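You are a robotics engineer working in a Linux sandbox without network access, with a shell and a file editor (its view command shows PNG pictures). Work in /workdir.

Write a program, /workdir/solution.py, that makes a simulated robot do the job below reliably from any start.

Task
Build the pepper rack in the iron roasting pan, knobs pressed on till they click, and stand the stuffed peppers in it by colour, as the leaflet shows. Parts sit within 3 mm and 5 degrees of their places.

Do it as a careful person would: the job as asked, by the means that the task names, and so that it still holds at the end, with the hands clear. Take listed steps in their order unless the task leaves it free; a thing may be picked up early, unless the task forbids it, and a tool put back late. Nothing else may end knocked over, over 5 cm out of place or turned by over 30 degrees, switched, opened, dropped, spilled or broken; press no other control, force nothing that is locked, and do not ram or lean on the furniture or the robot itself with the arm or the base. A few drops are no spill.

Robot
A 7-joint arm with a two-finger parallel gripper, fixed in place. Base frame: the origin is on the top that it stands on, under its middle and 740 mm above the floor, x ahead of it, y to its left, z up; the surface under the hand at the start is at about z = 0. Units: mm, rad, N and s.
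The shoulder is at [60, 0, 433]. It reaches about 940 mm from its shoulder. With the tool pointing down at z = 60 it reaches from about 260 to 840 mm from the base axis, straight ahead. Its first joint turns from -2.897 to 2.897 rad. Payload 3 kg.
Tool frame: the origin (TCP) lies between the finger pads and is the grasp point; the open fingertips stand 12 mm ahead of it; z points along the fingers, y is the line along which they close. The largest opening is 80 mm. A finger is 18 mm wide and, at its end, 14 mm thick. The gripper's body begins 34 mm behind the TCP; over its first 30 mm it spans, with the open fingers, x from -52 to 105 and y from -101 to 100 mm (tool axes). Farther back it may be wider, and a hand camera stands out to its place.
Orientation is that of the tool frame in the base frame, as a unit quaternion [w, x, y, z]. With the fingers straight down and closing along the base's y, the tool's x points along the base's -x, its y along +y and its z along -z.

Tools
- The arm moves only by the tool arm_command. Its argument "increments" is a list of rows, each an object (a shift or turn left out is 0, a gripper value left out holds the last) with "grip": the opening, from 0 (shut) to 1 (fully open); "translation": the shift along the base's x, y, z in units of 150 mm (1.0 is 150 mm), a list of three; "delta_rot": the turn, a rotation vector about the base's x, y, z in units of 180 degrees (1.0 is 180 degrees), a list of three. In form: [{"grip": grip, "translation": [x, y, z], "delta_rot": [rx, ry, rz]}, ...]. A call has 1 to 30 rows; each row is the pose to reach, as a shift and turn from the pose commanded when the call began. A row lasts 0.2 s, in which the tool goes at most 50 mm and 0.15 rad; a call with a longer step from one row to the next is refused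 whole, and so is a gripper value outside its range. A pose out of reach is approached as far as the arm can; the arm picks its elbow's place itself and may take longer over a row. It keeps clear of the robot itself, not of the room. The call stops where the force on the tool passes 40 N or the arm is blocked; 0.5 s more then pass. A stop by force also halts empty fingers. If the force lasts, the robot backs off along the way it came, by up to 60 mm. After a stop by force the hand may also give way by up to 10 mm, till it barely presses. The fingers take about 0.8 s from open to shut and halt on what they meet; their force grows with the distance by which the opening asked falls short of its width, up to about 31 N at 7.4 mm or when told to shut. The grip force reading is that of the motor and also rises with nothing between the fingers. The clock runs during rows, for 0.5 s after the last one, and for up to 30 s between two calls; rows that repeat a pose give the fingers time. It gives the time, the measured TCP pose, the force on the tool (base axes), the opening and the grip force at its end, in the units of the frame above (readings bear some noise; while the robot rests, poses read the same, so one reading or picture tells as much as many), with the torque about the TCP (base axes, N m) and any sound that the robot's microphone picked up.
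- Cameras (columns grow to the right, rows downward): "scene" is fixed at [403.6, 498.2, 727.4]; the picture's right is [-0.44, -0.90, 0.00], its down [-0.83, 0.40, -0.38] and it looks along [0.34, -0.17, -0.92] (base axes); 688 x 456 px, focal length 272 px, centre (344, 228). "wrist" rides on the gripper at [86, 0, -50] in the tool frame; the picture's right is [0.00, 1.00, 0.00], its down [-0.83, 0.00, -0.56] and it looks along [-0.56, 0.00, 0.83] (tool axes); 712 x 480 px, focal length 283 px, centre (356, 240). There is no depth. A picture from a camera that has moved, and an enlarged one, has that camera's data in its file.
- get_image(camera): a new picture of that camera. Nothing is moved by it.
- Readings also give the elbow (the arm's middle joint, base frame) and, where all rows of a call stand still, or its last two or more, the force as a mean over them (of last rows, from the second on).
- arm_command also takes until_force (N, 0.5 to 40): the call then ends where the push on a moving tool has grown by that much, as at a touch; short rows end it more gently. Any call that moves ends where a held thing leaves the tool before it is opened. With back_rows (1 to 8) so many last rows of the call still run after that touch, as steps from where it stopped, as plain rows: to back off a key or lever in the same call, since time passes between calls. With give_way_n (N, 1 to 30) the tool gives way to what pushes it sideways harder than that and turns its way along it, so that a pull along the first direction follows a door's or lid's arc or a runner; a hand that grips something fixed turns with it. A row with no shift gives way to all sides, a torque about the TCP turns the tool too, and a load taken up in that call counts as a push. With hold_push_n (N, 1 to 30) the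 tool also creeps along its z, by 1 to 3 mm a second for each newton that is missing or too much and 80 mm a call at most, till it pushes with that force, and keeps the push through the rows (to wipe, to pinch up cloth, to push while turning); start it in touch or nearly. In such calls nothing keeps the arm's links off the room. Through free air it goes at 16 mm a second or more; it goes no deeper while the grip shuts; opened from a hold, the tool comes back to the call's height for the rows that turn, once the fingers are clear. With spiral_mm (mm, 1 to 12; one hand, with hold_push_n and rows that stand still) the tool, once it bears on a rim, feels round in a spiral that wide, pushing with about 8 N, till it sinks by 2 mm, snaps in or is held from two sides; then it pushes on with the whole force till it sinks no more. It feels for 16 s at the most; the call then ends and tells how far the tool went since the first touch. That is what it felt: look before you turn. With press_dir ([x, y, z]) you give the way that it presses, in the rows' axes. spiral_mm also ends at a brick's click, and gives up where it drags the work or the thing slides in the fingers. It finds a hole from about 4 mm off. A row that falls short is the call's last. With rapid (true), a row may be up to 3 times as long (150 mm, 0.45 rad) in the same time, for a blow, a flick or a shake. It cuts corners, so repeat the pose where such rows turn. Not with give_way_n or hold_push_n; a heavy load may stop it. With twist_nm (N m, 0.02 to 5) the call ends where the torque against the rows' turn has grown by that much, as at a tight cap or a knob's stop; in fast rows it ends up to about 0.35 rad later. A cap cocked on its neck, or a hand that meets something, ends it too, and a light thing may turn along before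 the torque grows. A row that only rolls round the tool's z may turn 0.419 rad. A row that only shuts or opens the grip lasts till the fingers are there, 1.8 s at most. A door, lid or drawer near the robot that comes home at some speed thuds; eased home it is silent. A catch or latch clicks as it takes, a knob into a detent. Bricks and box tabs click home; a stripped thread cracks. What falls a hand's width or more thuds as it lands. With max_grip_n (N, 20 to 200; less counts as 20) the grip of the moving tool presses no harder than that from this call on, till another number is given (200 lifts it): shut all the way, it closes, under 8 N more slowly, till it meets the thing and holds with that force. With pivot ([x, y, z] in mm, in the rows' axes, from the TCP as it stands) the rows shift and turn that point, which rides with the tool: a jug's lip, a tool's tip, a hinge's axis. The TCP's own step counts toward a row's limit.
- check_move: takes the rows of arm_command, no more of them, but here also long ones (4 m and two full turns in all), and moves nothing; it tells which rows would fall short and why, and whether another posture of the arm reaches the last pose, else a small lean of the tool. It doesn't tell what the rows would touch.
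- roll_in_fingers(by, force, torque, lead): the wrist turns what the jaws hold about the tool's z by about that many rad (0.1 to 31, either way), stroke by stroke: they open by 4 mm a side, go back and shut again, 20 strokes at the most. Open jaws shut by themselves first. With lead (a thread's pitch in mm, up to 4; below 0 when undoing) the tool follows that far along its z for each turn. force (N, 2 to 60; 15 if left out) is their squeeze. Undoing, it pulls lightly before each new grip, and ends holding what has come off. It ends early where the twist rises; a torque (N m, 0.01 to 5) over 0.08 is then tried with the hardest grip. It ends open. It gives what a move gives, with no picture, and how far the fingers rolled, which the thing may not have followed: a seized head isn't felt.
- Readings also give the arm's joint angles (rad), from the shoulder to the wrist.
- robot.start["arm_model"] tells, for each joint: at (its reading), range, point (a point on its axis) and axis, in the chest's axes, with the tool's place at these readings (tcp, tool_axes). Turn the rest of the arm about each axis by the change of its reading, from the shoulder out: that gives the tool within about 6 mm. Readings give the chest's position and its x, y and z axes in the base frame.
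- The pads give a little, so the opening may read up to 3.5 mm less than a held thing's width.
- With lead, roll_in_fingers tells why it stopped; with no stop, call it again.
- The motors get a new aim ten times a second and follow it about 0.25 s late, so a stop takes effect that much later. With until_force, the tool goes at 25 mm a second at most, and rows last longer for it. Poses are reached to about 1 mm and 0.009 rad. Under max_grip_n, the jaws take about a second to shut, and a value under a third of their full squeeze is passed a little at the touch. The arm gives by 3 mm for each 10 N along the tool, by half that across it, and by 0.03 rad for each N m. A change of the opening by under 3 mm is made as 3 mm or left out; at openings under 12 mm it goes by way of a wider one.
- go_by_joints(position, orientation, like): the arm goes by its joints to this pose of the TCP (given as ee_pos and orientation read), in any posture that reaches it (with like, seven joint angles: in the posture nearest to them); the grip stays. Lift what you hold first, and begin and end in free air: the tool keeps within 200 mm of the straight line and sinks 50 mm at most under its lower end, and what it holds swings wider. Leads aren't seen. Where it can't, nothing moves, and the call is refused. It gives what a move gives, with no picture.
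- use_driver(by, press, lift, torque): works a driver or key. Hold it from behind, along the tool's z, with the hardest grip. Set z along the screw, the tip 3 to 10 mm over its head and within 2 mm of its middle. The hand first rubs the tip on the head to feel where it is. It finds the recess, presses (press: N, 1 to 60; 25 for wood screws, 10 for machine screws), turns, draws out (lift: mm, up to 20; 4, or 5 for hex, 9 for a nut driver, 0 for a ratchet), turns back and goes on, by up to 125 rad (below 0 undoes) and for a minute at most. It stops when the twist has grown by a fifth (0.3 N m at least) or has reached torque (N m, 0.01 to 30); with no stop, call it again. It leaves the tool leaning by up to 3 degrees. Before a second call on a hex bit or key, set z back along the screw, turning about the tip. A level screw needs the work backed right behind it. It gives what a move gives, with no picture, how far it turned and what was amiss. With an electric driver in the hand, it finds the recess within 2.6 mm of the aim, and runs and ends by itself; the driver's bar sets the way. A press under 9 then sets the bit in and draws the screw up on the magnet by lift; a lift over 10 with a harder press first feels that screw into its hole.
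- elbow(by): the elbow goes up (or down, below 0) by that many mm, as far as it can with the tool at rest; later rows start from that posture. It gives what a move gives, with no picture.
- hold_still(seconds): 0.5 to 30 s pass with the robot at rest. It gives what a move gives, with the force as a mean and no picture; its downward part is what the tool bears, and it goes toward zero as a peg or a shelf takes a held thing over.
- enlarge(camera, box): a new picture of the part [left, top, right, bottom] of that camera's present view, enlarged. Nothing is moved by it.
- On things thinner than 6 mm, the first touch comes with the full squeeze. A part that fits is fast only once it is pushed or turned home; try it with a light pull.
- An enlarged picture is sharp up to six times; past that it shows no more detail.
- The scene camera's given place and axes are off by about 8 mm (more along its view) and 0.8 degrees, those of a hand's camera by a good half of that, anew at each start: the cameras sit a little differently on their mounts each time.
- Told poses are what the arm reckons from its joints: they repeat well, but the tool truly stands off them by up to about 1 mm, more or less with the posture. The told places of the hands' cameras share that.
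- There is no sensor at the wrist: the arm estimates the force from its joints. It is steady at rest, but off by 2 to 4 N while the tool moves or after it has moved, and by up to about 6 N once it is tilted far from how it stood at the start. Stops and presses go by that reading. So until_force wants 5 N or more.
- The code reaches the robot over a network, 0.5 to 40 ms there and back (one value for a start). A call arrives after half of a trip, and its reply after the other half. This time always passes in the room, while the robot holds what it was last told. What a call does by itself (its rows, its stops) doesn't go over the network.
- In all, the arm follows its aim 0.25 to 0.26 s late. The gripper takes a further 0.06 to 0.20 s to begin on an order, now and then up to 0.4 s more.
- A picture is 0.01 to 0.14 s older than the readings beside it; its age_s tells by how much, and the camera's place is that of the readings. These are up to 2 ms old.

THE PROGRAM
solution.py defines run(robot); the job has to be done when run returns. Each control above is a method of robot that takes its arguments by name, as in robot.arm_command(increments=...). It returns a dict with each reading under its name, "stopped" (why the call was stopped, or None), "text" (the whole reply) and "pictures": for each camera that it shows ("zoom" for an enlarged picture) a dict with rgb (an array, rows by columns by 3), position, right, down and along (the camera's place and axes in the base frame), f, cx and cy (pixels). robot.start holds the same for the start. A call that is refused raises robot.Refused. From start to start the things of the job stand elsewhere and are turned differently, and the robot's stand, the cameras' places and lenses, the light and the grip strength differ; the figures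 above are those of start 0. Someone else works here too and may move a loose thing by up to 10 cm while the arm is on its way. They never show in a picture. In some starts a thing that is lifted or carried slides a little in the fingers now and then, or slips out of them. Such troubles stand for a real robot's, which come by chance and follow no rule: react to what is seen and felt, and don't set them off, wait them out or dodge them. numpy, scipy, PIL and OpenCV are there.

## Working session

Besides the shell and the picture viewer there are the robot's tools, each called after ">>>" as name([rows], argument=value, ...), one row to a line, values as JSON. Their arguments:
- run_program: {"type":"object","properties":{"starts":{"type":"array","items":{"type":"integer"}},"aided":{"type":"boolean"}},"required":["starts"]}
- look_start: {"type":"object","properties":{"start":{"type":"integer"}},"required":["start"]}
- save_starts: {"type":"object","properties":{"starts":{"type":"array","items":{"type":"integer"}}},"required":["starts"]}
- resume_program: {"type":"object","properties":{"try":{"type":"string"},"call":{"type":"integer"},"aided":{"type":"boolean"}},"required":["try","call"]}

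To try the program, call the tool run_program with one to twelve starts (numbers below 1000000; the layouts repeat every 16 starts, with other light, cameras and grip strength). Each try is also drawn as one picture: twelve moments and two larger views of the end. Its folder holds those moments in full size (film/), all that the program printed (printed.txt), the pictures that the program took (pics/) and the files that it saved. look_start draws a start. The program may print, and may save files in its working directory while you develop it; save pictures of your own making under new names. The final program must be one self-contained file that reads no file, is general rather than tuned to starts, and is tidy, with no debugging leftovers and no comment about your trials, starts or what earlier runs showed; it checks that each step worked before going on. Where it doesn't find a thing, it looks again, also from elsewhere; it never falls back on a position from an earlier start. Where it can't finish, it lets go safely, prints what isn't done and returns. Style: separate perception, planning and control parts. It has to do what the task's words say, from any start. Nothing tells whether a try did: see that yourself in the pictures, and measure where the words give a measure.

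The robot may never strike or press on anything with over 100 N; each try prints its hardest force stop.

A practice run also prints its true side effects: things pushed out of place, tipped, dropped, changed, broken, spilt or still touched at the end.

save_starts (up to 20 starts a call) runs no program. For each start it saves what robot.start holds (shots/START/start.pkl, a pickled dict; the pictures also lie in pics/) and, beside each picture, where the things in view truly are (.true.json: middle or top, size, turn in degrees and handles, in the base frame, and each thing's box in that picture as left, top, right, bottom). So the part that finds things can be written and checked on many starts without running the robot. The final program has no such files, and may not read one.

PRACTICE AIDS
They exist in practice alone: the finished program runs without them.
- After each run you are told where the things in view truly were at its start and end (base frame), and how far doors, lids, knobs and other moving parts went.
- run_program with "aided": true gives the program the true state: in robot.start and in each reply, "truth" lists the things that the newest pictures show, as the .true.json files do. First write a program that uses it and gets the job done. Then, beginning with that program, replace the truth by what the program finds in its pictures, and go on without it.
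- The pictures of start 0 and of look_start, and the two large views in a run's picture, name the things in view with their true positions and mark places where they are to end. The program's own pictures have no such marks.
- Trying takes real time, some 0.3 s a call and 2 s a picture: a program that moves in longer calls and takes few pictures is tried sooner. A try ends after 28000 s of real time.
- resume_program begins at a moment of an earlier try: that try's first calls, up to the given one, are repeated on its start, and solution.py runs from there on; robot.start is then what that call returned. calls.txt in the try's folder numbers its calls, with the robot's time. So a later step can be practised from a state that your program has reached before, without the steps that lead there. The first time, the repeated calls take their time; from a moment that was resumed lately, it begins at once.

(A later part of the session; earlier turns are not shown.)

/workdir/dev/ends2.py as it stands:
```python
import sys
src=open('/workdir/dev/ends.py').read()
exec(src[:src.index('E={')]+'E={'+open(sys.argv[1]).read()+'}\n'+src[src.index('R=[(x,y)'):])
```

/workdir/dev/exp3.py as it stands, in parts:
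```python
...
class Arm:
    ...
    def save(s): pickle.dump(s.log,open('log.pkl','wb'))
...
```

>>> run_program(starts=[308,309,310,311,312,313,314,315])

```text
start 308: the program ran to its end; ended at 600 s after 480 calls; force stops 0; side effects: none; picture: runs/037_start308/film.png
truly, at the start (base frame, mm): iron roasting pan middle [531.0, 133.0, 10.0], turned -140.0 degrees; rack leg middle [361.0, 28.0, 38.0], turned -135.0 degrees; rack leg middle [312.0, -22.0, 38.0], turned -135.0 degrees; holed plate middle [393.0, -153.0, 29.0], turned -135.0 degrees; stuffed pepper middle [763.0, 438.0, 40.0], turned -135.0 degrees; stuffed pepper middle [763.0, 358.0, 40.0], turned -135.0 degrees; stuffed pepper middle [684.0, 279.0, 40.0], turned -135.0 degrees; stuffed pepper middle [763.0, 279.0, 40.0], turned -135.0 degrees; stuffed pepper middle [723.0, 398.0, 40.0], turned -135.0 degrees; stuffed pepper middle [644.0, 319.0, 40.0], turned -135.0 degrees; stuffed pepper middle [842.0, 358.0, 40.0], turned -135.0 degrees; stuffed pepper middle [723.0, 319.0, 40.0], turned -135.0 degrees; stuffed pepper middle [684.0, 358.0, 40.0], turned -135.0 degrees; stuffed pepper middle [803.0, 398.0, 40.0], turned -135.0 degrees; stuffed pepper middle [723.0, 240.0, 40.0], turned -135.0 degrees; wooden knob middle [304.0, -76.0, 24.0], turned 85.0 degrees
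truly, at the end (base frame, mm): iron roasting pan middle [532.0, 133.0, 10.0], turned -140.0 degrees; holed plate middle [532.0, 133.0, 52.0], turned -141.0 degrees; stuffed pepper middle [618.0, 147.0, 40.0], turned 174.0 degrees; stuffed pepper middle [561.0, 215.0, 40.0], turned -110.0 degrees; stuffed pepper middle [445.0, 119.0, 40.0], turned 145.0 degrees; stuffed pepper middle [502.0, 51.0, 40.0], turned -20.0 degrees; stuffed pepper middle [523.0, 183.0, 40.0], turned 175.0 degrees; stuffed pepper middle [541.0, 84.0, 40.0], turned -6.0 degrees; stuffed pepper middle [484.0, 152.0, 40.0], turned 144.0 degrees; stuffed pepper middle [580.0, 116.0, 40.0], turned 175.0 degrees; stuffed pepper middle [570.0, 166.0, 40.0], turned -125.0 degrees; stuffed pepper middle [493.0, 101.0, 40.0], turned 55.0 degrees; stuffed pepper middle [532.0, 133.0, 40.0], turned -126.0 degrees; wooden knob middle [619.0, 206.0, 64.0], turned 34.0 degrees; wooden knob middle [444.0, 60.0, 64.0], turned 63.0 degrees; rack leaflet middle [789.0, -5.0, 133.0], turned -128.0 degrees
The rack is built and the peppers stand in it.

start 309: the program ran to its end; ended at 597 s after 515 calls; force stops 0; side effects: none; picture: runs/037_start309/film.png
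truly, at the start (base frame, mm): iron roasting pan middle [283.0, 73.0, 10.0], turned -89.0 degrees; rack leg middle [236.0, -125.0, 38.0], turned -90.0 degrees; rack leg middle [236.0, -195.0, 38.0], turned -90.0 degrees; holed plate middle [386.0, -230.0, 29.0], turned -90.0 degrees; stuffed pepper middle [230.0, 449.0, 40.0], turned -90.0 degrees; stuffed pepper middle [286.0, 393.0, 40.0], turned -90.0 degrees; stuffed pepper middle [286.0, 281.0, 40.0], turned -90.0 degrees; stuffed pepper middle [342.0, 337.0, 40.0], turned -90.0 degrees; stuffed pepper middle [230.0, 393.0, 40.0], turned -90.0 degrees; stuffed pepper middle [230.0, 281.0, 40.0], turned -90.0 degrees; stuffed pepper middle [342.0, 449.0, 40.0], turned -90.0 degrees; stuffed pepper middle [286.0, 337.0, 40.0], turned -90.0 degrees; stuffed pepper middle [230.0, 337.0, 40.0], turned -90.0 degrees; stuffed pepper middle [286.0, 449.0, 40.0], turned -90.0 degrees; stuffed pepper middle [342.0, 281.0, 40.0], turned -90.0 degrees; wooden knob middle [236.0, -265.0, 24.0], turned 90.0 degrees
truly, at the end (base frame, mm): iron roasting pan middle [283.0, 73.0, 10.0], turned -89.0 degrees; rack leg middle [282.0, 187.0, 35.0], turned -89.0 degrees; holed plate middle [284.0, 73.0, 52.0], turned -89.0 degrees; stuffed pepper middle [326.0, 148.0, 40.0], turned -164.0 degrees; stuffed pepper middle [329.0, -2.0, 40.0], turned -149.0 degrees; stuffed pepper middle [238.0, 148.0, 40.0], turned -134.0 degrees; stuffed pepper middle [241.0, -3.0, 40.0], turned -134.0 degrees; stuffed pepper middle [328.0, 49.0, 40.0], turned -119.0 degrees; stuffed pepper middle [327.0, 99.0, 40.0], turned -124.0 degrees; stuffed pepper middle [240.0, 97.0, 40.0], turned -149.0 degrees; stuffed pepper middle [240.0, 47.0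, 40.0], turned -119.0 degrees; stuffed pepper middle [283.0, 122.0, 40.0], turned -89.0 degrees; stuffed pepper middle [284.0, 73.0, 40.0], turned -89.0 degrees; stuffed pepper middle [285.0, 23.0, 40.0], turned -134.0 degrees; wooden knob middle [282.0, 187.0, 64.0], turned -164.0 degrees; wooden knob middle [286.0, -41.0, 64.0], turned -13.0 degrees
The rack is built and the peppers stand in it.

start 310: the program ran to its end; ended at 593 s after 492 calls; force stops 0; side effects: none; picture: runs/037_start310/film.png
truly, at the start (base frame, mm): iron roasting pan middle [528.0, 138.0, 10.0], turned -128.0 degrees; rack leg middle [361.0, 28.0, 38.0], turned -135.0 degrees; rack leg middle [312.0, -22.0, 38.0], turned -135.0 degrees; holed plate middle [393.0, -153.0, 29.0], turned -135.0 degrees; stuffed pepper middle [763.0, 438.0, 40.0], turned -135.0 degrees; stuffed pepper middle [763.0, 359.0, 40.0], turned -135.0 degrees; stuffed pepper middle [684.0, 279.0, 40.0], turned -135.0 degrees; stuffed pepper middle [763.0, 279.0, 40.0], turned -135.0 degrees; stuffed pepper middle [723.0, 398.0, 40.0], turned -135.0 degrees; stuffed pepper middle [644.0, 319.0, 40.0], turned -135.0 degrees; stuffed pepper middle [842.0, 359.0, 40.0], turned -135.0 degrees; stuffed pepper middle [723.0, 319.0, 40.0], turned -135.0 degrees; stuffed pepper middle [684.0, 359.0, 40.0], turned -135.0 degrees; stuffed pepper middle [803.0, 398.0, 40.0], turned -135.0 degrees; stuffed pepper middle [723.0, 240.0, 40.0], turned -135.0 degrees; wooden knob middle [266.0, -115.0, 24.0], turned 17.0 degrees
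truly, at the end (base frame, mm): iron roasting pan middle [528.0, 138.0, 10.0], turned -128.0 degrees; holed plate middle [527.0, 137.0, 52.0], turned -128.0 degrees; stuffed pepper middle [607.0, 169.0, 40.0], turned 22.0 degrees; stuffed pepper middle [515.0, 52.0, 40.0], turned -98.0 degrees; stuffed pepper middle [538.0, 224.0, 40.0], turned 156.0 degrees; stuffed pepper middle [445.0, 105.0, 40.0], turned 172.0 degrees; stuffed pepper middle [506.0, 185.0, 40.0], turned -173.0 degrees; stuffed pepper middle [545.0, 91.0, 40.0], turned 172.0 degrees; stuffed pepper middle [477.0, 145.0, 40.0], turned -23.0 degrees; stuffed pepper middle [577.0, 131.0, 40.0], turned 180.0 degrees; stuffed pepper middle [558.0, 178.0, 40.0], turned -128.0 degrees; stuffed pepper middle [526.0, 138.0, 40.0], turned 52.0 degrees; stuffed pepper middle [495.0, 98.0, 40.0], turned -128.0 degrees; wooden knob middle [598.0, 227.0, 64.0], turned 69.0 degrees; wooden knob middle [457.0, 48.0, 64.0], turned 81.0 degrees; pepper filling block middle [743.0, 339.0, 18.0], turned -135.0 degrees
The rack is built and the peppers stand in it.

start 311: the program ran to its end; ended at 559 s after 481 calls; force stops 0; side effects: none; picture: runs/037_start311/film.png
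truly, at the start (base frame, mm): iron roasting pan middle [325.0, -58.0, 10.0], turned -136.0 degrees; rack leg middle [149.0, -185.0, 38.0], turned -135.0 degrees; rack leg middle [100.0, -234.0, 38.0], turned -135.0 degrees; holed plate middle [181.0, -365.0, 29.0], turned -135.0 degrees; stuffed pepper middle [551.0, 225.0, 40.0], turned -135.0 degrees; stuffed pepper middle [551.0, 146.0, 40.0], turned -135.0 degrees; stuffed pepper middle [472.0, 67.0, 40.0], turned -135.0 degrees; stuffed pepper middle [551.0, 67.0, 40.0], turned -135.0 degrees; stuffed pepper middle [511.0, 186.0, 40.0], turned -135.0 degrees; stuffed pepper middle [432.0, 107.0, 40.0], turned -135.0 degrees; stuffed pepper middle [630.0, 146.0, 40.0], turned -135.0 degrees; stuffed pepper middle [511.0, 107.0, 40.0], turned -135.0 degrees; stuffed pepper middle [472.0, 146.0, 40.0], turned -135.0 degrees; stuffed pepper middle [590.0, 186.0, 40.0], turned -135.0 degrees; stuffed pepper middle [511.0, 27.0, 40.0], turned -135.0 degrees; wooden knob middle [50.0, -284.0, 24.0], turned 45.0 degrees
truly, at the end (base frame, mm): iron roasting pan middle [325.0, -58.0, 10.0], turned -136.0 degrees; rack leg middle [244.0, -138.0, 35.0], turned -136.0 degrees; holed plate middle [326.0, -59.0, 52.0], turned -136.0 degrees; stuffed pepper middle [242.0, -80.0, 40.0], turned 138.0 degrees; stuffed pepper middle [303.0, -142.0, 40.0], turned 164.0 degrees; stuffed pepper middle [411.0, -37.0, 40.0], turned 164.0 degrees; stuffed pepper middle [349.0, 25.0, 40.0], turned -31.0 degrees; stuffed pepper middle [338.0, -107.0, 40.0], turned -166.0 degrees; stuffed pepper middle [375.0, -73.0, 40.0], turned 179.0 degrees; stuffed pepper middle [313.0, -9.0, 40.0], turned 164.0 degrees; stuffed pepper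 middle [277.0, -44.0, 40.0], turned 179.0 degrees; stuffed pepper middle [361.0, -24.0, 40.0], turned -136.0 degrees; stuffed pepper middle [326.0, -58.0, 40.0], turned -136.0 degrees; stuffed pepper middle [290.0, -93.0, 40.0], turned -151.0 degrees; wooden knob middle [244.0, -138.0, 64.0], turned 89.0 degrees; wooden knob middle [408.0, 21.0, 64.0], turned 151.0 degrees
The rack is built and the peppers stand in it.

start 312: the program ran to its end; ended at 630 s after 511 calls; force stops 0; side effects: none; picture: runs/037_start312/film.png
truly, at the start (base frame, mm): iron roasting pan middle [555.0, 148.0, 10.0], turned -136.0 degrees; rack leg middle [357.0, 29.0, 38.0], turned -137.0 degrees; rack leg middle [306.0, -19.0, 38.0], turned -137.0 degrees; holed plate middle [383.0, -152.0, 29.0], turned -137.0 degrees; stuffed pepper middle [763.0, 438.0, 40.0], turned -135.0 degrees; stuffed pepper middle [763.0, 358.0, 40.0], turned -135.0 degrees; stuffed pepper middle [684.0, 279.0, 40.0], turned -135.0 degrees; stuffed pepper middle [763.0, 279.0, 40.0], turned -135.0 degrees; stuffed pepper middle [723.0, 398.0, 40.0], turned -135.0 degrees; stuffed pepper middle [644.0, 319.0, 40.0], turned -135.0 degrees; stuffed pepper middle [842.0, 358.0, 40.0], turned -135.0 degrees; stuffed pepper middle [723.0, 319.0, 40.0], turned -135.0 degrees; stuffed pepper middle [684.0, 358.0, 40.0], turned -135.0 degrees; stuffed pepper middle [803.0, 398.0, 40.0], turned -135.0 degrees; stuffed pepper middle [723.0, 240.0, 40.0], turned -135.0 degrees; wooden knob middle [255.0, -67.0, 24.0], turned 43.0 degrees
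truly, at the end (base frame, mm): iron roasting pan middle [555.0, 148.0, 10.0], turned -136.0 degrees; holed plate middle [556.0, 147.0, 52.0], turned -137.0 degrees; stuffed pepper middle [642.0, 167.0, 40.0], turned 13.0 degrees; stuffed pepper middle [581.0, 231.0, 40.0], turned -113.0 degrees; stuffed pepper middle [531.0, 64.0, 40.0], turned -32.0 degrees; stuffed pepper middle [471.0, 129.0, 40.0], turned 164.0 degrees; stuffed pepper middle [544.0, 197.0, 40.0], turned 179.0 degrees; stuffed pepper middle [604.0, 133.0, 40.0], turned 167.0 degrees; stuffed pepper middle [506.0, 162.0, 40.0], turned 149.0 degrees; stuffed pepper middle [569.0, 98.0, 40.0], turned -1.0 degrees; stuffed pepper middle [591.0, 182.0, 40.0], turned -136.0 degrees; stuffed pepper middle [520.0, 113.0, 40.0], turned 58.0 degrees; stuffed pepper middle [556.0, 148.0, 40.0], turned -122.0 degrees; wooden knob middle [474.0, 69.0, 64.0], turned 71.0 degrees; wooden knob middle [638.0, 226.0, 64.0], turned 106.0 degrees; rack leaflet middle [805.0, 21.0, 133.0], turned -129.0 degrees
The rack is built and the peppers stand in it.

start 313: the program ran to its end; ended at 605 s after 486 calls; force stops 0; side effects: none; picture: runs/037_start313/film.png
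truly, at the start (base frame, mm): iron roasting pan middle [543.0, 134.0, 10.0], turned -141.0 degrees; rack leg middle [350.0, 44.0, 38.0], turned -135.0 degrees; rack leg middle [301.0, -6.0, 38.0], turned -135.0 degrees; holed plate middle [381.0, -137.0, 29.0], turned -135.0 degrees; stuffed pepper middle [763.0, 438.0, 40.0], turned -135.0 degrees; stuffed pepper middle [763.0, 358.0, 40.0], turned -135.0 degrees; stuffed pepper middle [684.0, 279.0, 40.0], turned -135.0 degrees; stuffed pepper middle [763.0, 279.0, 40.0], turned -135.0 degrees; stuffed pepper middle [723.0, 398.0, 40.0], turned -135.0 degrees; stuffed pepper middle [644.0, 319.0, 40.0], turned -135.0 degrees; stuffed pepper middle [842.0, 358.0, 40.0], turned -135.0 degrees; stuffed pepper middle [723.0, 319.0, 40.0], turned -135.0 degrees; stuffed pepper middle [684.0, 358.0, 40.0], turned -135.0 degrees; stuffed pepper middle [803.0, 398.0, 40.0], turned -135.0 degrees; stuffed pepper middle [723.0, 240.0, 40.0], turned -135.0 degrees; wooden knob middle [263.0, -76.0, 24.0], turned -24.0 degrees
truly, at the end (base frame, mm): iron roasting pan middle [543.0, 134.0, 10.0], turned -141.0 degrees; holed plate middle [542.0, 134.0, 52.0], turned -140.0 degrees; stuffed pepper middle [629.0, 147.0, 40.0], turned -6.0 degrees; stuffed pepper middle [571.0, 215.0, 40.0], turned 69.0 degrees; stuffed pepper middle [512.0, 52.0, 40.0], turned 141.0 degrees; stuffed pepper middle [456.0, 120.0, 40.0], turned 160.0 degrees; stuffed pepper middle [534.0, 183.0, 40.0], turned 174.0 degrees; stuffed pepper middle [590.0, 116.0, 40.0], turned 175.0 degrees; stuffed pepper middle [495.0, 152.0, 40.0], turned 144.0 degrees; stuffed pepper middle [552.0, 84.0, 40.0], turned 175.0 degrees; stuffed pepper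 middle [543.0, 134.0, 40.0], turned -140.0 degrees; stuffed pepper middle [503.0, 102.0, 40.0], turned 55.0 degrees; stuffed pepper middle [581.0, 165.0, 40.0], turned -111.0 degrees; wooden knob middle [455.0, 62.0, 64.0], turned 1.0 degrees; wooden knob middle [630.0, 206.0, 64.0], turned -173.0 degrees; rack leaflet middle [799.0, 33.0, 133.0], turned -135.0 degrees
The rack is built and the peppers stand in it.

start 314: the program ran to its end; ended at 567 s after 472 calls; force stops 0; side effects: none; picture: runs/037_start314/film.png
truly, at the start (base frame, mm): iron roasting pan middle [492.0, -109.0, 10.0], turned -46.0 degrees; rack leg middle [611.0, -273.0, 38.0], turned -46.0 degrees; rack leg middle [659.0, -323.0, 38.0], turned -46.0 degrees; holed plate middle [791.0, -243.0, 29.0], turned -46.0 degrees; stuffed pepper middle [199.0, 127.0, 40.0], turned -45.0 degrees; stuffed pepper middle [278.0, 127.0, 40.0], turned -45.0 degrees; stuffed pepper middle [357.0, 47.0, 40.0], turned -45.0 degrees; stuffed pepper middle [357.0, 127.0, 40.0], turned -45.0 degrees; stuffed pepper middle [238.0, 87.0, 40.0], turned -45.0 degrees; stuffed pepper middle [317.0, 8.0, 40.0], turned -45.0 degrees; stuffed pepper middle [278.0, 206.0, 40.0], turned -45.0 degrees; stuffed pepper middle [317.0, 87.0, 40.0], turned -45.0 degrees; stuffed pepper middle [278.0, 47.0, 40.0], turned -45.0 degrees; stuffed pepper middle [238.0, 166.0, 40.0], turned -45.0 degrees; stuffed pepper middle [397.0, 87.0, 40.0], turned -45.0 degrees; wooden knob middle [705.0, -407.0, 24.0], turned -170.0 degrees
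truly, at the end (base frame, mm): iron roasting pan middle [491.0, -109.0, 10.0], turned -46.0 degrees; holed plate middle [491.0, -108.0, 52.0], turned -46.0 degrees; stuffed pepper middle [408.0, -85.0, 40.0], turned -31.0 degrees; stuffed pepper middle [575.0, -132.0, 40.0], turned -45.0 degrees; stuffed pepper middle [512.0, -192.0, 40.0], turned -31.0 degrees; stuffed pepper middle [471.0, -24.0, 40.0], turned -31.0 degrees; stuffed pepper middle [540.0, -97.0, 40.0], turned -16.0 degrees; stuffed pepper middle [506.0, -59.0, 40.0], turned 0.0 degrees; stuffed pepper middle [477.0, -157.0, 40.0], turned -46.0 degrees; stuffed pepper middle [443.0, -121.0, 40.0], turned -1.0 degrees; stuffed pepper middle [456.0, -73.0, 40.0], turned -61.0 degrees; stuffed pepper middle [492.0, -109.0, 40.0], turned -61.0 degrees; stuffed pepper middle [526.0, -145.0, 40.0], turned -61.0 degrees; wooden knob middle [570.0, -190.0, 64.0], turned -156.0 degrees; wooden knob middle [412.0, -26.0, 64.0], turned 53.0 degrees; rack leaflet middle [720.0, 119.0, 133.0], turned -44.0 degrees
The rack is built and the peppers stand in it.

start 315: the program ran to its end; ended at 608 s after 523 calls; force stops 0; side effects: none; picture: runs/037_start315/film.png
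truly, at the start (base frame, mm): iron roasting pan middle [304.0, 201.0, 10.0], turned -166.0 degrees; rack leg middle [236.0, -25.0, 38.0], turned -90.0 degrees; rack leg middle [236.0, -95.0, 38.0], turned -90.0 degrees; holed plate middle [386.0, -130.0, 29.0], turned -90.0 degrees; stuffed pepper middle [230.0, 549.0, 40.0], turned -90.0 degrees; stuffed pepper middle [286.0, 493.0, 40.0], turned -90.0 degrees; stuffed pepper middle [286.0, 381.0, 40.0], turned -90.0 degrees; stuffed pepper middle [342.0, 437.0, 40.0], turned -90.0 degrees; stuffed pepper middle [230.0, 493.0, 40.0], turned -90.0 degrees; stuffed pepper middle [230.0, 381.0, 40.0], turned -90.0 degrees; stuffed pepper middle [342.0, 549.0, 40.0], turned -90.0 degrees; stuffed pepper middle [286.0, 437.0, 40.0], turned -90.0 degrees; stuffed pepper middle [230.0, 437.0, 40.0], turned -90.0 degrees; stuffed pepper middle [286.0, 549.0, 40.0], turned -90.0 degrees; stuffed pepper middle [342.0, 381.0, 40.0], turned -90.0 degrees; wooden knob middle [236.0, -165.0, 24.0], turned 90.0 degrees
truly, at the end (base frame, mm): iron roasting pan middle [304.0, 201.0, 10.0], turned -166.0 degrees; holed plate middle [304.0, 202.0, 52.0], turned 14.0 degrees; stuffed pepper middle [241.0, 141.0, 40.0], turned -124.0 degrees; stuffed pepper middle [366.0, 262.0, 40.0], turned -46.0 degrees; stuffed pepper middle [387.0, 177.0, 40.0], turned -46.0 degrees; stuffed pepper middle [221.0, 226.0, 40.0], turned -76.0 degrees; stuffed pepper middle [339.0, 165.0, 40.0], turned 138.0 degrees; stuffed pepper middle [317.0, 249.0, 40.0], turned -31.0 degrees; stuffed pepper middle [269.0, 239.0, 40.0], turned -61.0 degrees; stuffed pepper middle [290.0, 152.0, 40.0], turned -31.0 degrees; stuffed pepper middle [351.0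, 213.0, 40.0], turned -91.0 degrees; stuffed pepper middle [304.0, 201.0, 40.0], turned -91.0 degrees; stuffed pepper middle [256.0, 190.0, 40.0], turned -91.0 degrees; wooden knob middle [415.0, 229.0, 64.0], turned 164.0 degrees; wooden knob middle [193.0, 174.0, 64.0], turned -45.0 degrees; rack leaflet middle [591.0, 182.0, 133.0], turned -92.0 degrees
The rack is built and the peppers stand in it.
```

```bash
cd /workdir; cat > dev/ends37.txt <<'EOF'
308:("532 133 -140","532 133 -141","618 147 561 215 445 119 502 51 523 183 541 84 484 152 580 116 570 166 493 101 532 133","619 206 444 60"),
309:("283 73 -89","284 73 -89","326 148 329 -2 238 148 241 -3 328 49 327 99 240 97 240 47 283 122 284 73 285 23","282 187 286 -41"),
310:("528 138 -128","527 137 -128","607 169 515 52 538 224 445 105 506 185 545 91 477 145 577 131 558 178 526 138 495 98","598 227 457 48"),
311:("325 -58 -136","326 -59 -136","242 -80 303 -142 411 -37 349 25 338 -107 375 -73 313 -9 277 -44 361 -24 326 -58 290 -93","244 -138 408 21"),
312:("555 148 -136","556 147 -137","642 167 581 231 531 64 471 129 544 197 604 133 506 162 569 98 591 182 520 113 556 148","474 69 638 226"),
313:("543 134 -141","542 134 -140","629 147 571 215 512 52 456 120 534 183 590 116 495 152 552 84 543 134 503 102 581 165","455 62 630 206"),
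314:("491 -109 -46","491 -108 -46","408 -85 575 -132 512 -192 471 -24 540 -97 506 -59 477 -157 443 -121 456 -73 492 -109 526 -145","570 -190 412 -26"),
315:("304 201 -166","304 202 14","241 141 366 262 387 177 221 226 339 165 317 249 269 239 290 152 351 213 304 201 256 190","415 229 193 174"),
EOF
python dev/ends2.py dev/ends37.txt; python dev/ends2.py dev/ends35.txt; tail -n 30 dev/ends.py; ls runs | tail -20; for d in runs/035_* runs/037_*; do echo $d; cat $d/printed.txt; done
```

```text
308 plate 0.0 knobs 0.7 peppers vs pan 1.5 vs plate 1.8
309 plate 1.0 knobs 1.0 peppers vs pan 1.4 vs plate 1.0
310 plate 1.4 knobs 0.9 peppers vs pan 2.7 vs plate 2.1
311 plate 1.4 knobs 1.3 peppers vs pan 2.2 vs plate 1.6
312 plate 1.4 knobs 1.6 peppers vs pan 2.9 vs plate 1.8
313 plate 1.0 knobs 1.6 peppers vs pan 2.6 vs plate 2.0
314 plate 1.0 knobs 1.0 peppers vs pan 1.6 vs plate 1.6
315 plate 1.0 knobs 0.7 peppers vs pan 1.5 vs plate 1.9
300 plate 1.0 knobs 1.3 peppers vs pan 1.4 vs plate 2.3
301 plate 0.0 knobs 1.0 peppers vs pan 2.0 vs plate 2.0
302 plate 1.0 knobs 0.8 peppers vs pan 2.0 vs plate 1.9
303 plate 1.4 knobs 1.4 peppers vs pan 2.1 vs plate 2.2
304 plate 0.0 knobs 1.2 peppers vs pan 1.0 vs plate 1.0
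305 plate 0.0 knobs 0.5 peppers vs pan 1.5 vs plate 1.5
306 plate 0.0 knobs 0.8 peppers vs pan 2.0 vs plate 2.0
307 plate 1.4 knobs 1.7 peppers vs pan 2.7 vs plate 1.6
import numpy as np
# start: pan (x, y, yaw), plate (x, y, yaw), 11 peppers (4 red, 4 green, 3 yellow), 2 knobs
E={
200:("555 148 -136","556 147 -136","640 168 579 231 471 127 532 64 569 98 544 197 507 162 604 134 592 183 519 114 556 148","473 68 638 226"),
201:("543 134 -141","543 133 -141","629 146 572 215 512 51 457 119 591 115 534 183 495 152 551 84 582 166 504 102 544 133","631 206 455 61"),
202:("492 -109 -46","492 -109 -46","408 -86 575 -133 512 -194 471 -24 540 -98 507 -61 478 -158 442 -123 458 -73 491 -110 527 -145","571 -192 413 -27"),
203:("304 201 -166","304 200 14","365 262 387 177 220 225 242 140 317 249 269 238 290 152 338 163 352 212 304 201 256 190","415 228 193 174"),
204:("336 -136 -132","337 -136 -131","420 -109 353 -51 320 -222 254 -163 386 -147 287 -126 321 -87 353 -183 369 -99 304 -173 337 -136","261 -222 412 -50"),
205:("534 135 -131","534 134 -131","617 163 518 49 550 221 452 106 582 125 551 87 484 144 517 182 568 173 533 135 501 97","609 221 460 48"),
206:("281 -91 -130","281 -90 -130","199 -119 297 -4 364 -62 266 -176 332 -100 298 -139 263 -43 232 -81 314 -52 281 -90 249 -128","355 -4 207 -178"),
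207:("264 178 -89","265 179 -89","222 103 308 253 221 253 309 104 309 155 307 203 222 152 220 203 264 229 265 179 266 128","263 293 266 64"),
208:("543 153 -136","543 152 -136","628 172 566 236 458 132 519 69 555 103 590 137 494 167 530 201 543 152 508 119 577 187","461 74 625 231"),
209:("278 -95 -137","278 -95 -137","364 -77 193 -114 253 -179 303 -13 326 -111 290 -144 230 -80 268 -47 315 -61 241 -129 279 -95","362 -17 195 -173"),
210:("396 0 -141","396 1 -141","311 -12 481 14 427 83 365 -81 404 -49 444 -18 349 19 388 51 396 0 435 33 357 -30","308 -71 485 72"),
211:("373 -78 135","372 -79 -45","288 -56 350 5 394 -162 456 -100 385 -30 420 -65 323 -91 358 -127 372 -78 407 -114 337 -43","292 3 452 -159"),
}
R=[(x,y) for x in(-75,75) for y in(-44,44)];G=[(x,y) for x in(-25,25) for y in(-44,44)];Y=[(-50,0),(0,0),(50,0)];K=[(-114,0),(114,0)]
def off(pts,seats,b):
    c,s=np.cos(np.radians(b[2])),np.sin(np.radians(b[2])); q=(pts-b[:2])@np.array([[c,-s],[s,c]])
    d=np.linalg.norm(q[:,None]-np.array(seats)[None],axis=2); assert len(set(d.argmin(1)))==len(seats)
    return d.min(1).max()
for k,v in E.items():
    pan,plate,p,kn=[np.array(s.split(),float) for s in v]; p=p.reshape(-1,2); kn=kn.reshape(-1,2)
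    f=lambda b:max(off(p[:4],R,b),off(p[4:8],G,b),off(p[8:],Y,b))
    print(k,f"plate {np.linalg.norm(plate[:2]-pan[:2]):.1f} knobs {off(kn,K,pan):.1f} peppers vs pan {f(pan):.1f} vs plate {f(plate):.1f}")
034_start17204
034_start214
034_start215
034_start451930
035_start300
035_start301
035_start302
035_start303
035_start304
035_start305
035_start306
035_start307
037_start308
037_start309
037_start310
037_start311
037_start312
037_start313
037_start314
037_start315
runs/035_start300
The rack is built and the peppers stand in it.
runs/035_start301
The rack is built and the peppers stand in it.
runs/035_start302
The rack is built and the peppers stand in it.
runs/035_start303
The rack is built and the peppers stand in it.
runs/035_start304
Setback: the hand camera could not be calibrated on the plate.
The rack is built and the peppers stand in it.
runs/035_start305
The rack is built and the peppers stand in it.
runs/035_start306
The rack is built and the peppers stand in it.
runs/035_start307
The rack is built and the peppers stand in it.
runs/037_start308
The rack is built and the peppers stand in it.
runs/037_start309
The rack is built and the peppers stand in it.
runs/037_start310
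The rack is built and the peppers stand in it.
runs/037_start311
The rack is built and the peppers stand in it.
runs/037_start312
The rack is built and the peppers stand in it.
runs/037_start313
The rack is built and the peppers stand in it.
runs/037_start314
The rack is built and the peppers stand in it.
runs/037_start315
The rack is built and the peppers stand in it.
```

```bash
cd /workdir; python - <<'EOF'
import glob
from PIL import Image, ImageDraw
for run in ('035','037'):
    ds=sorted(glob.glob(f'runs/{run}_start*'))
    W,H=534,360
    m=Image.new('RGB',(W*3,H*3))
    for i,d in enumerate(ds):
        p=sorted(glob.glob(d+'/pics/*.png'))[-1]
        im=Image.open(p).convert('RGB').resize((W,H))
        ImageDraw.Draw(im).text((4,4),d+' '+p.split('/')[-1],fill=(255,0,255))
        m.paste(im,((i%3)*W,(i//3)*H))
    m.save(f'dev/end_{run}.png')
EOF
```

```text
(no output)
```

View /workdir/dev/end_035.png

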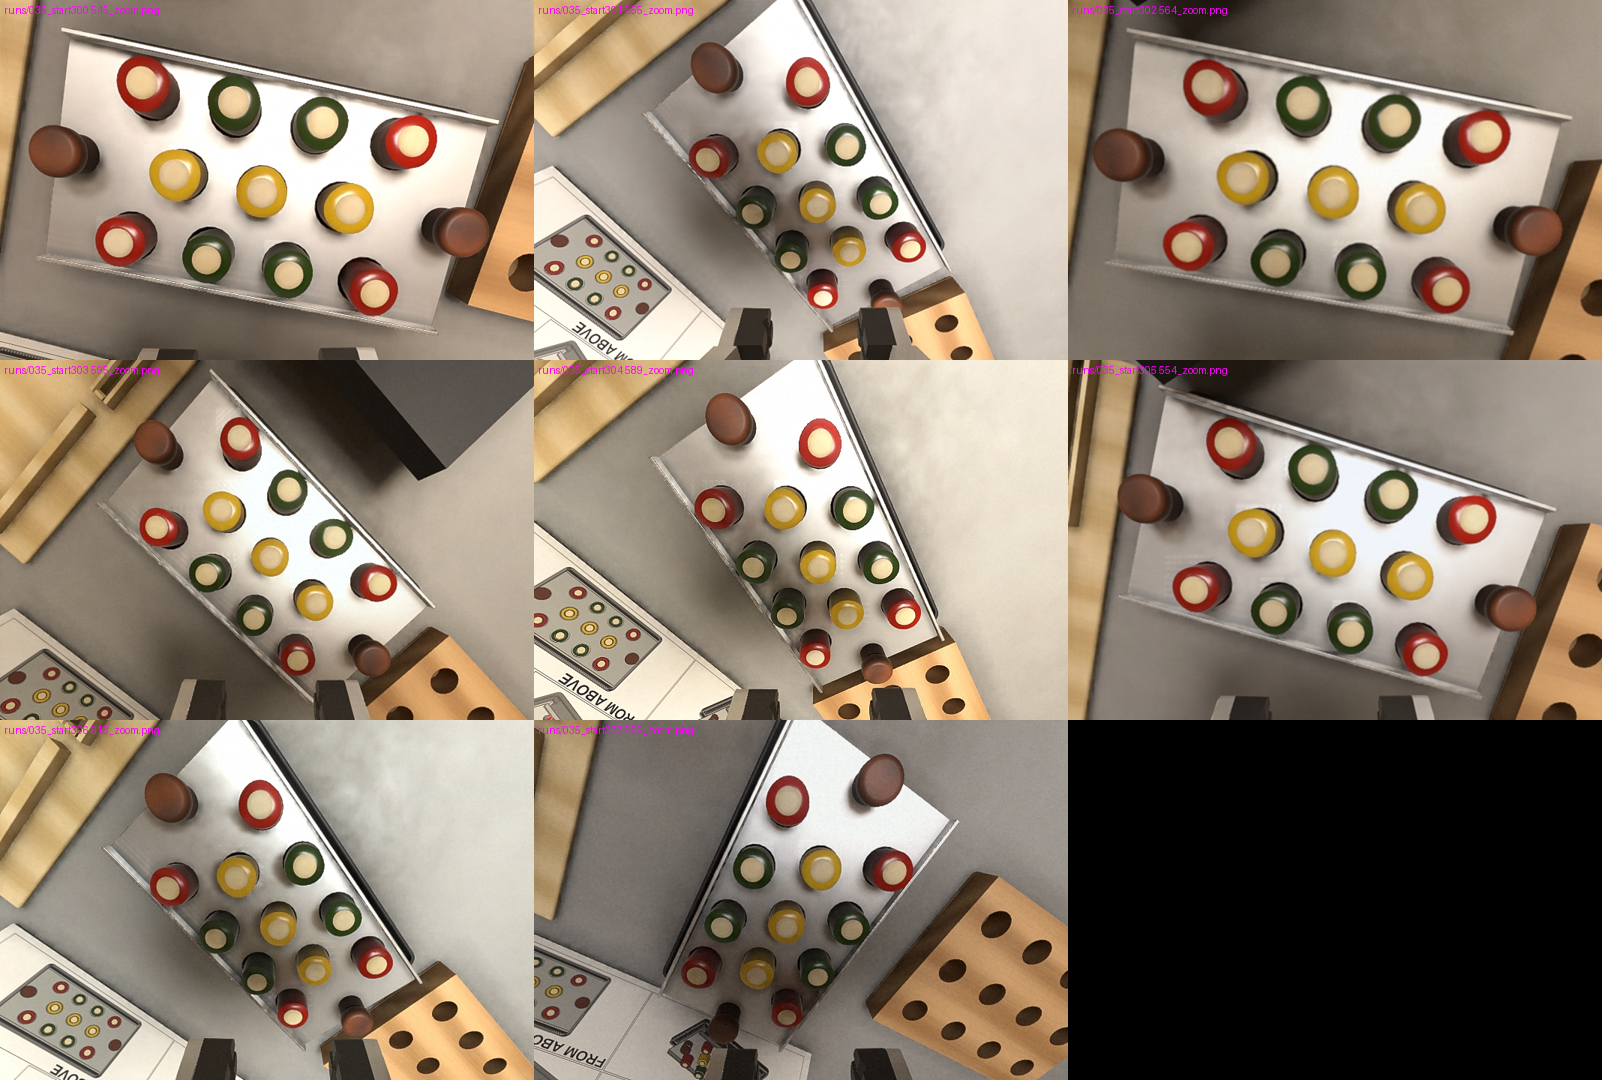

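View /workdir/dev/end_037.png

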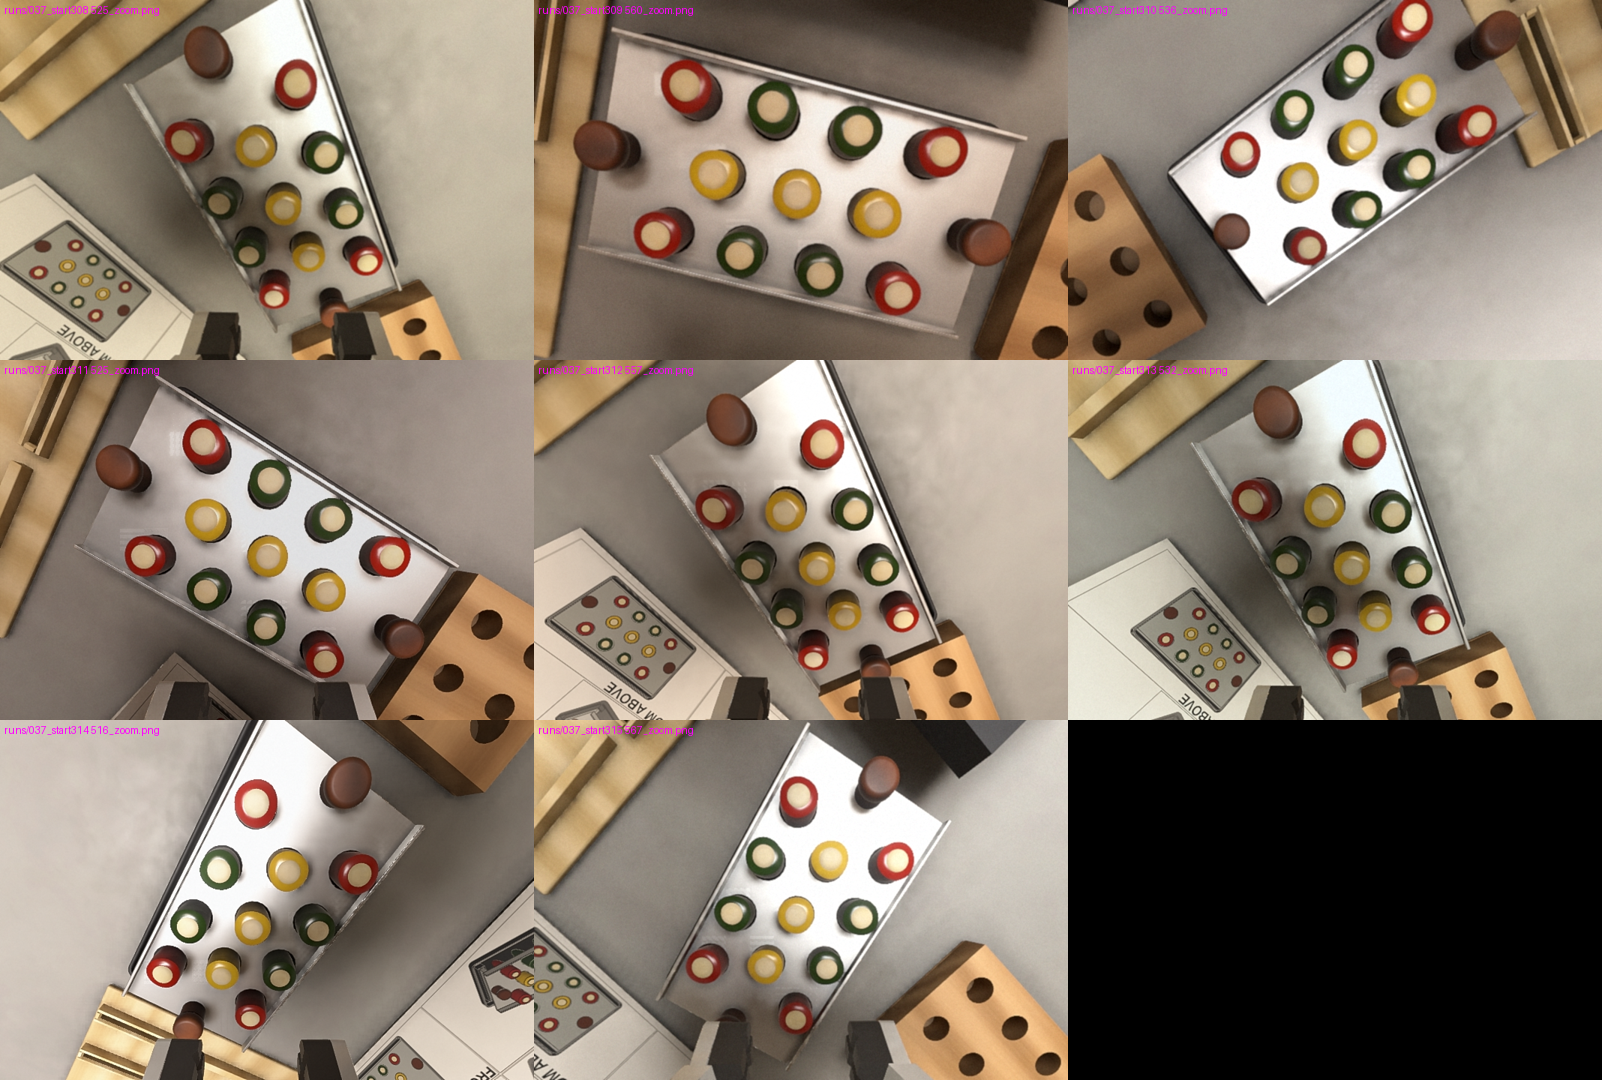

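```bash
cd /workdir; ls runs/037_start308 | head; head -c 900 runs/037_start308/calls.txt; echo; for d in runs/035_* runs/037_*; do echo $d snap=$(grep -ci -E 'snap|click' $d/calls.txt) thud=$(grep -ci thud $d/calls.txt) left=$(grep -ci -E 'left the|slid|slip' $d/calls.txt) refused=$(grep -ci refus $d/calls.txt); done; echo; grep -n -E 'open\(|pickle|imwrite|\.save|truth|np\.load|import ' solution.py | head -30; echo; grep -n -i -E '#.*(start [0-9]|trial|run [0-9]|debug|todo)' solution.py | head; grep -n 'print(' solution.py; python -m pyflakes solution.py 2>&1 | head; md5sum solution.py
```

```text
calls.txt
film
film.png
pics
printed.txt
solution.py
1 3.5 s arm_command
2 3.6 s get_image
3 5.7 s arm_command
4 5.7 s get_image
5 7.9 s arm_command
6 7.9 s get_image
7 10.0 s arm_command
8 10.1 s get_image
9 11.6 s arm_command
10 11.6 s get_image
11 13.6 s arm_command
12 13.6 s get_image
13 15.6 s arm_command
14 15.6 s get_image
15 17.5 s arm_command
16 17.5 s get_image
17 36.0 s check_move
18 38.8 s arm_command
19 38.8 s check_move
20 41.8 s arm_command
21 43.6 s go_by_joints
22 43.7 s get_image
23 43.7 s check_move
24 46.1 s arm_command
25 46.1 s get_image
26 46.2 s check_move
27 48.3 s arm_command
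28 48.4 s get_image
29 48.4 s check_move
30 50.5 s arm_command
31 50.6 s get_image
32 50.7 s check_move
33 53.0 s arm_command
34 53.0 s get_image
35 57.1 s check_move
36 60.2 s arm_command
37 61.7 s go_by_joints
38 61.7 s get_image
39 61.8 s check_move
40 64.5 s arm_command
41 64.5 s get_image
42 64.6 s check_move
43 68.9 s arm_command
44 69.
runs/035_start300 snap=0 thud=0 left=0 refused=0
runs/035_start301 snap=0 thud=0 left=0 refused=0
runs/035_start302 snap=0 thud=0 left=0 refused=0
runs/035_start303 snap=0 thud=0 left=0 refused=0
runs/035_start304 snap=0 thud=0 left=0 refused=0
runs/035_start305 snap=0 thud=0 left=0 refused=0
runs/035_start306 snap=0 thud=0 left=0 refused=0
runs/035_start307 snap=0 thud=0 left=0 refused=0
runs/037_start308 snap=0 thud=0 left=0 refused=0
runs/037_start309 snap=0 thud=0 left=0 refused=0
runs/037_start310 snap=0 thud=0 left=0 refused=0
runs/037_start311 snap=0 thud=0 left=0 refused=0
runs/037_start312 snap=0 thud=0 left=0 refused=0
runs/037_start313 snap=0 thud=0 left=0 refused=0
runs/037_start314 snap=0 thud=0 left=0 refused=0
runs/037_start315 snap=0 thud=0 left=0 refused=0

10:import copy
11:from collections import Counter
12:from dataclasses import dataclass, field
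13:from itertools import chain, islice, product
15:import cv2
16:import numpy as np
17:from scipy import ndimage
18:from scipy.optimize import least_squares, linear_sum_assignment
19:from scipy.spatial.transform import Rotation

1728:                print(f"A {part.name} was not found.")
1819:                print(f"Setback: {setback}.")
1829:                print(f"Setback: {setback}.")
1921:                print(f"Setback: the {part.name} did not go home.")
2048:            print(f"The hand is not clear: {setback}.")
2052:                print(f"Not done: {left} x {Thing(kind, None, colour).name}.")
2059:        print("The rack is built and the peppers stand in it.")
2061:        print(f"Giving up: {reason}.")
python3.13: No module named pyflakes
83103679ee330897b555feec68a41f33  solution.py
```

```bash
cd /workdir; wc -l src/*.py; sed -n 1,40p solution.py; echo ...; tail -n 130 solution.py
```

```text
    25 src/00_head.py
   146 src/10_geometry.py
   482 src/20_things.py
   374 src/30_perception.py
   323 src/40_planning.py
   222 src/50_control.py
   490 src/60_job.py
  2062 total
"""Build the pepper rack in the roasting pan and stand the stuffed peppers in it.

The leaflet's steps: two legs into the pan's slots, the holed plate onto their pins, a knob pressed
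onto each pin, then the yellow peppers into the middle row, the green ones into the inner holes of
the outer rows and the red ones into the corners.

Units are mm, rad and N. A pose is a 4x4 matrix, in the base frame unless it is said otherwise.
Parts of the program: geometry, the things of the job, perception, planning, control, the job.
"""
import copy
from collections import Counter
from dataclasses import dataclass, field
from itertools import chain, islice, product

import cv2
import numpy as np
from scipy import ndimage
from scipy.optimize import least_squares, linear_sum_assignment
from scipy.spatial.transform import Rotation


class Setback(Exception):
    """A step did not work out; it may be tried again after a fresh look."""


# ======================================================================================= geometry

inverse = np.linalg.inv
norm = np.linalg.norm
POINTING_DOWN = np.diag([-1.0, 1.0, -1.0])


def frame(position=(0, 0, 0), turn=(0, 0, 0)):
    """The pose with this origin and rotation vector."""
    pose = np.eye(4)
    pose[:3, :3] = Rotation.from_rotvec(turn).as_matrix()
    pose[:3, 3] = position
    return pose


...
            places = self.planner.placings(world.hold, spot)[:3]
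            if not any(self.mover.travel(raised(place, spot.kind.hover)) for place in places):
                return False
            planned = self.placing(spot)
            self.check_hold()
            scout.measure_hold()
            if spot.owner is world.pan and not scout.confirm_pan([scout.look(world.pan)]):
                back = self.arm.aim
                scout.find_pan_again()
                if not self.mover.travel(back):
                    continue
            place = self.placing(spot)
            if norm((place - planned)[:3, 3]) < 4 * leeway and norm(turn_between(planned, place)) < 0.05 * leeway:
                return True
        return False

    def lower_onto(self, spot, is_seat, misfits):
        """Lower the held part; tells whether it went home. If not, it is raised again. After some misfits,
        it is left on whatever it meets."""
        arm, kind, lifted = self.arm, spot.kind, self.world.hold.grasp.lift > 0
        place = self.placing(spot)
        arm.slide(raised(place, kind.pauses[0]))
        arm.sounds.clear()
        for top, bottom in zip(kind.pauses, kind.pauses[1:] + (0 if lifted else -10 - 5 * misfits,)):
            arm.align(raised(place, top))
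            if touched := arm.touch(raised(arm.aim, bottom - top), kind.push, 3):
                break
        feel = misfits > 0 and is_seat and kind in (LEG, KNOB)
        if touched and feel and (arm.pose - place)[2, 3] > kind.home_gap:
            arm.feel_in(kind.push)
        home = misfits > 2 or (touched or lifted) and (arm.pose - place)[2, 3] < kind.home_gap
        if kind is KNOB and is_seat:
            home = touched and (home or feel) and self.press()
        self.check_hold()
        if not home:
            self.mover.rise(place[2, 3] + kind.hover)
        return home

    def press(self):
        """Press the held knob down, harder and harder; tells whether it clicked."""
        arm = self.arm
        for force in (22, 32):
            if not arm.heard("snap"):
                arm.touch(raised(arm.aim, -10), force, 1)
        return arm.heard("snap")

    def let_go(self, spot, is_seat):
        """Open the fingers, rise, and look whether the part has stayed as it should."""
        arm, world, scout = self.arm, self.world, self.scout
        part, grasp = world.hold.part, world.hold.grasp
        arm.grip(grasp.release)
        part.pose, world.hold = spot.pose, None
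        seated = is_seat and part.kind.round and grasp.slant is None
        if seated:
            world.built[spot] = part
        else:
            world.loose.append(part)
        top = arm.aim[2, 3] + part.kind.hover
        arm.slide(raised(arm.aim, 20), 10)
        self.mover.rise(top)
        if not seated:
            return scout.check_up(part)
        offset = self.offsets([spot], [scout.look(world.pan)])[spot]
        if OFF_CENTRE < offset < np.inf and grasp in PEPPER.grasps and self.reseatings[spot] < 2:
            self.reseat(spot, grasp)
        elif offset > TOLERANCE:
            self.review([spot])

    def offsets(self, seats, views):
        """How far from each of these seats the views show the built part; infinite where they don't show it."""
        world = self.world
        self.scout.confirm_pan(views)
        seen = {seat: recognise(world.built[seat], views, world) if views else None for seat in seats}
        return {seat: np.inf if pose is None else norm((pose - seat.pose)[:2, 3]) for seat, pose in seen.items()}

    def review(self, seats):
        """Look at built parts from other sides; those that no view shows in their seats are lost."""
        for side in SIDES[:3]:
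            if seats:
                views = self.scout.views_of(np.mean([seat.pose[:3, 3] for seat in seats], axis=0) + (0, 0, 30), [side],
                                            thing=self.world.pan)
                seats = [seat for seat, offset in self.offsets(seats, views).items() if offset > TOLERANCE]
        for seat in seats:
            self.world.lose(self.world.built[seat])
        if seats:
            raise Setback(f"a {seats[0].kind.name} does not stand in its place")

    def check_hold(self):
        hold = self.world.hold
        if hold is not None and self.arm.opening < EMPTY:
            raise Setback(f"the {hold.part.name} slipped out of the fingers")

    def recover(self):
        """After a setback: get clear, put down the part if it is still held, and search for what is lost."""
        arm, world, hold = self.arm, self.world, self.world.hold
        if hold is not None:
            arm.grip(0, hold.part.kind.squeeze)
            if arm.opening < EMPTY:
                hold.part.pose, world.hold = arm.pose @ hold.pose, None
                world.lose(hold.part)
        self.mover.rise(max(arm.aim[2, 3], 150))
        self.scout.find_pan_again()
        if world.hold is not None:
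            self.deliver(None, world.open_seats())
        self.scout.find_lost()

    def give_up(self):
        """Set down what is held, take the hand clear and tell what is left."""
        arm, world = self.arm, self.world
        try:
            if world.hold is not None:
                arm.touch(raised(arm.aim, -arm.aim[2, 3]), 6.0)
                arm.grip(world.hold.grasp.release)
            self.mover.rise(max(arm.aim[2, 3], 180))
        except Setback as setback:
            print(f"The hand is not clear: {setback}.")
        for step, (kind, colour, seats) in zip(world.steps or [[]] * len(STEPS), STEPS):
            left = len(seats) - sum(seat in world.built for seat in step)
            if left:
                print(f"Not done: {left} x {Thing(kind, None, colour).name}.")


def run(robot):
    job = Job(robot)
    try:
        job.run()
        print("The rack is built and the peppers stand in it.")
    except (Setback, robot.Refused) as reason:
        print(f"Giving up: {reason}.")
        job.give_up()
```

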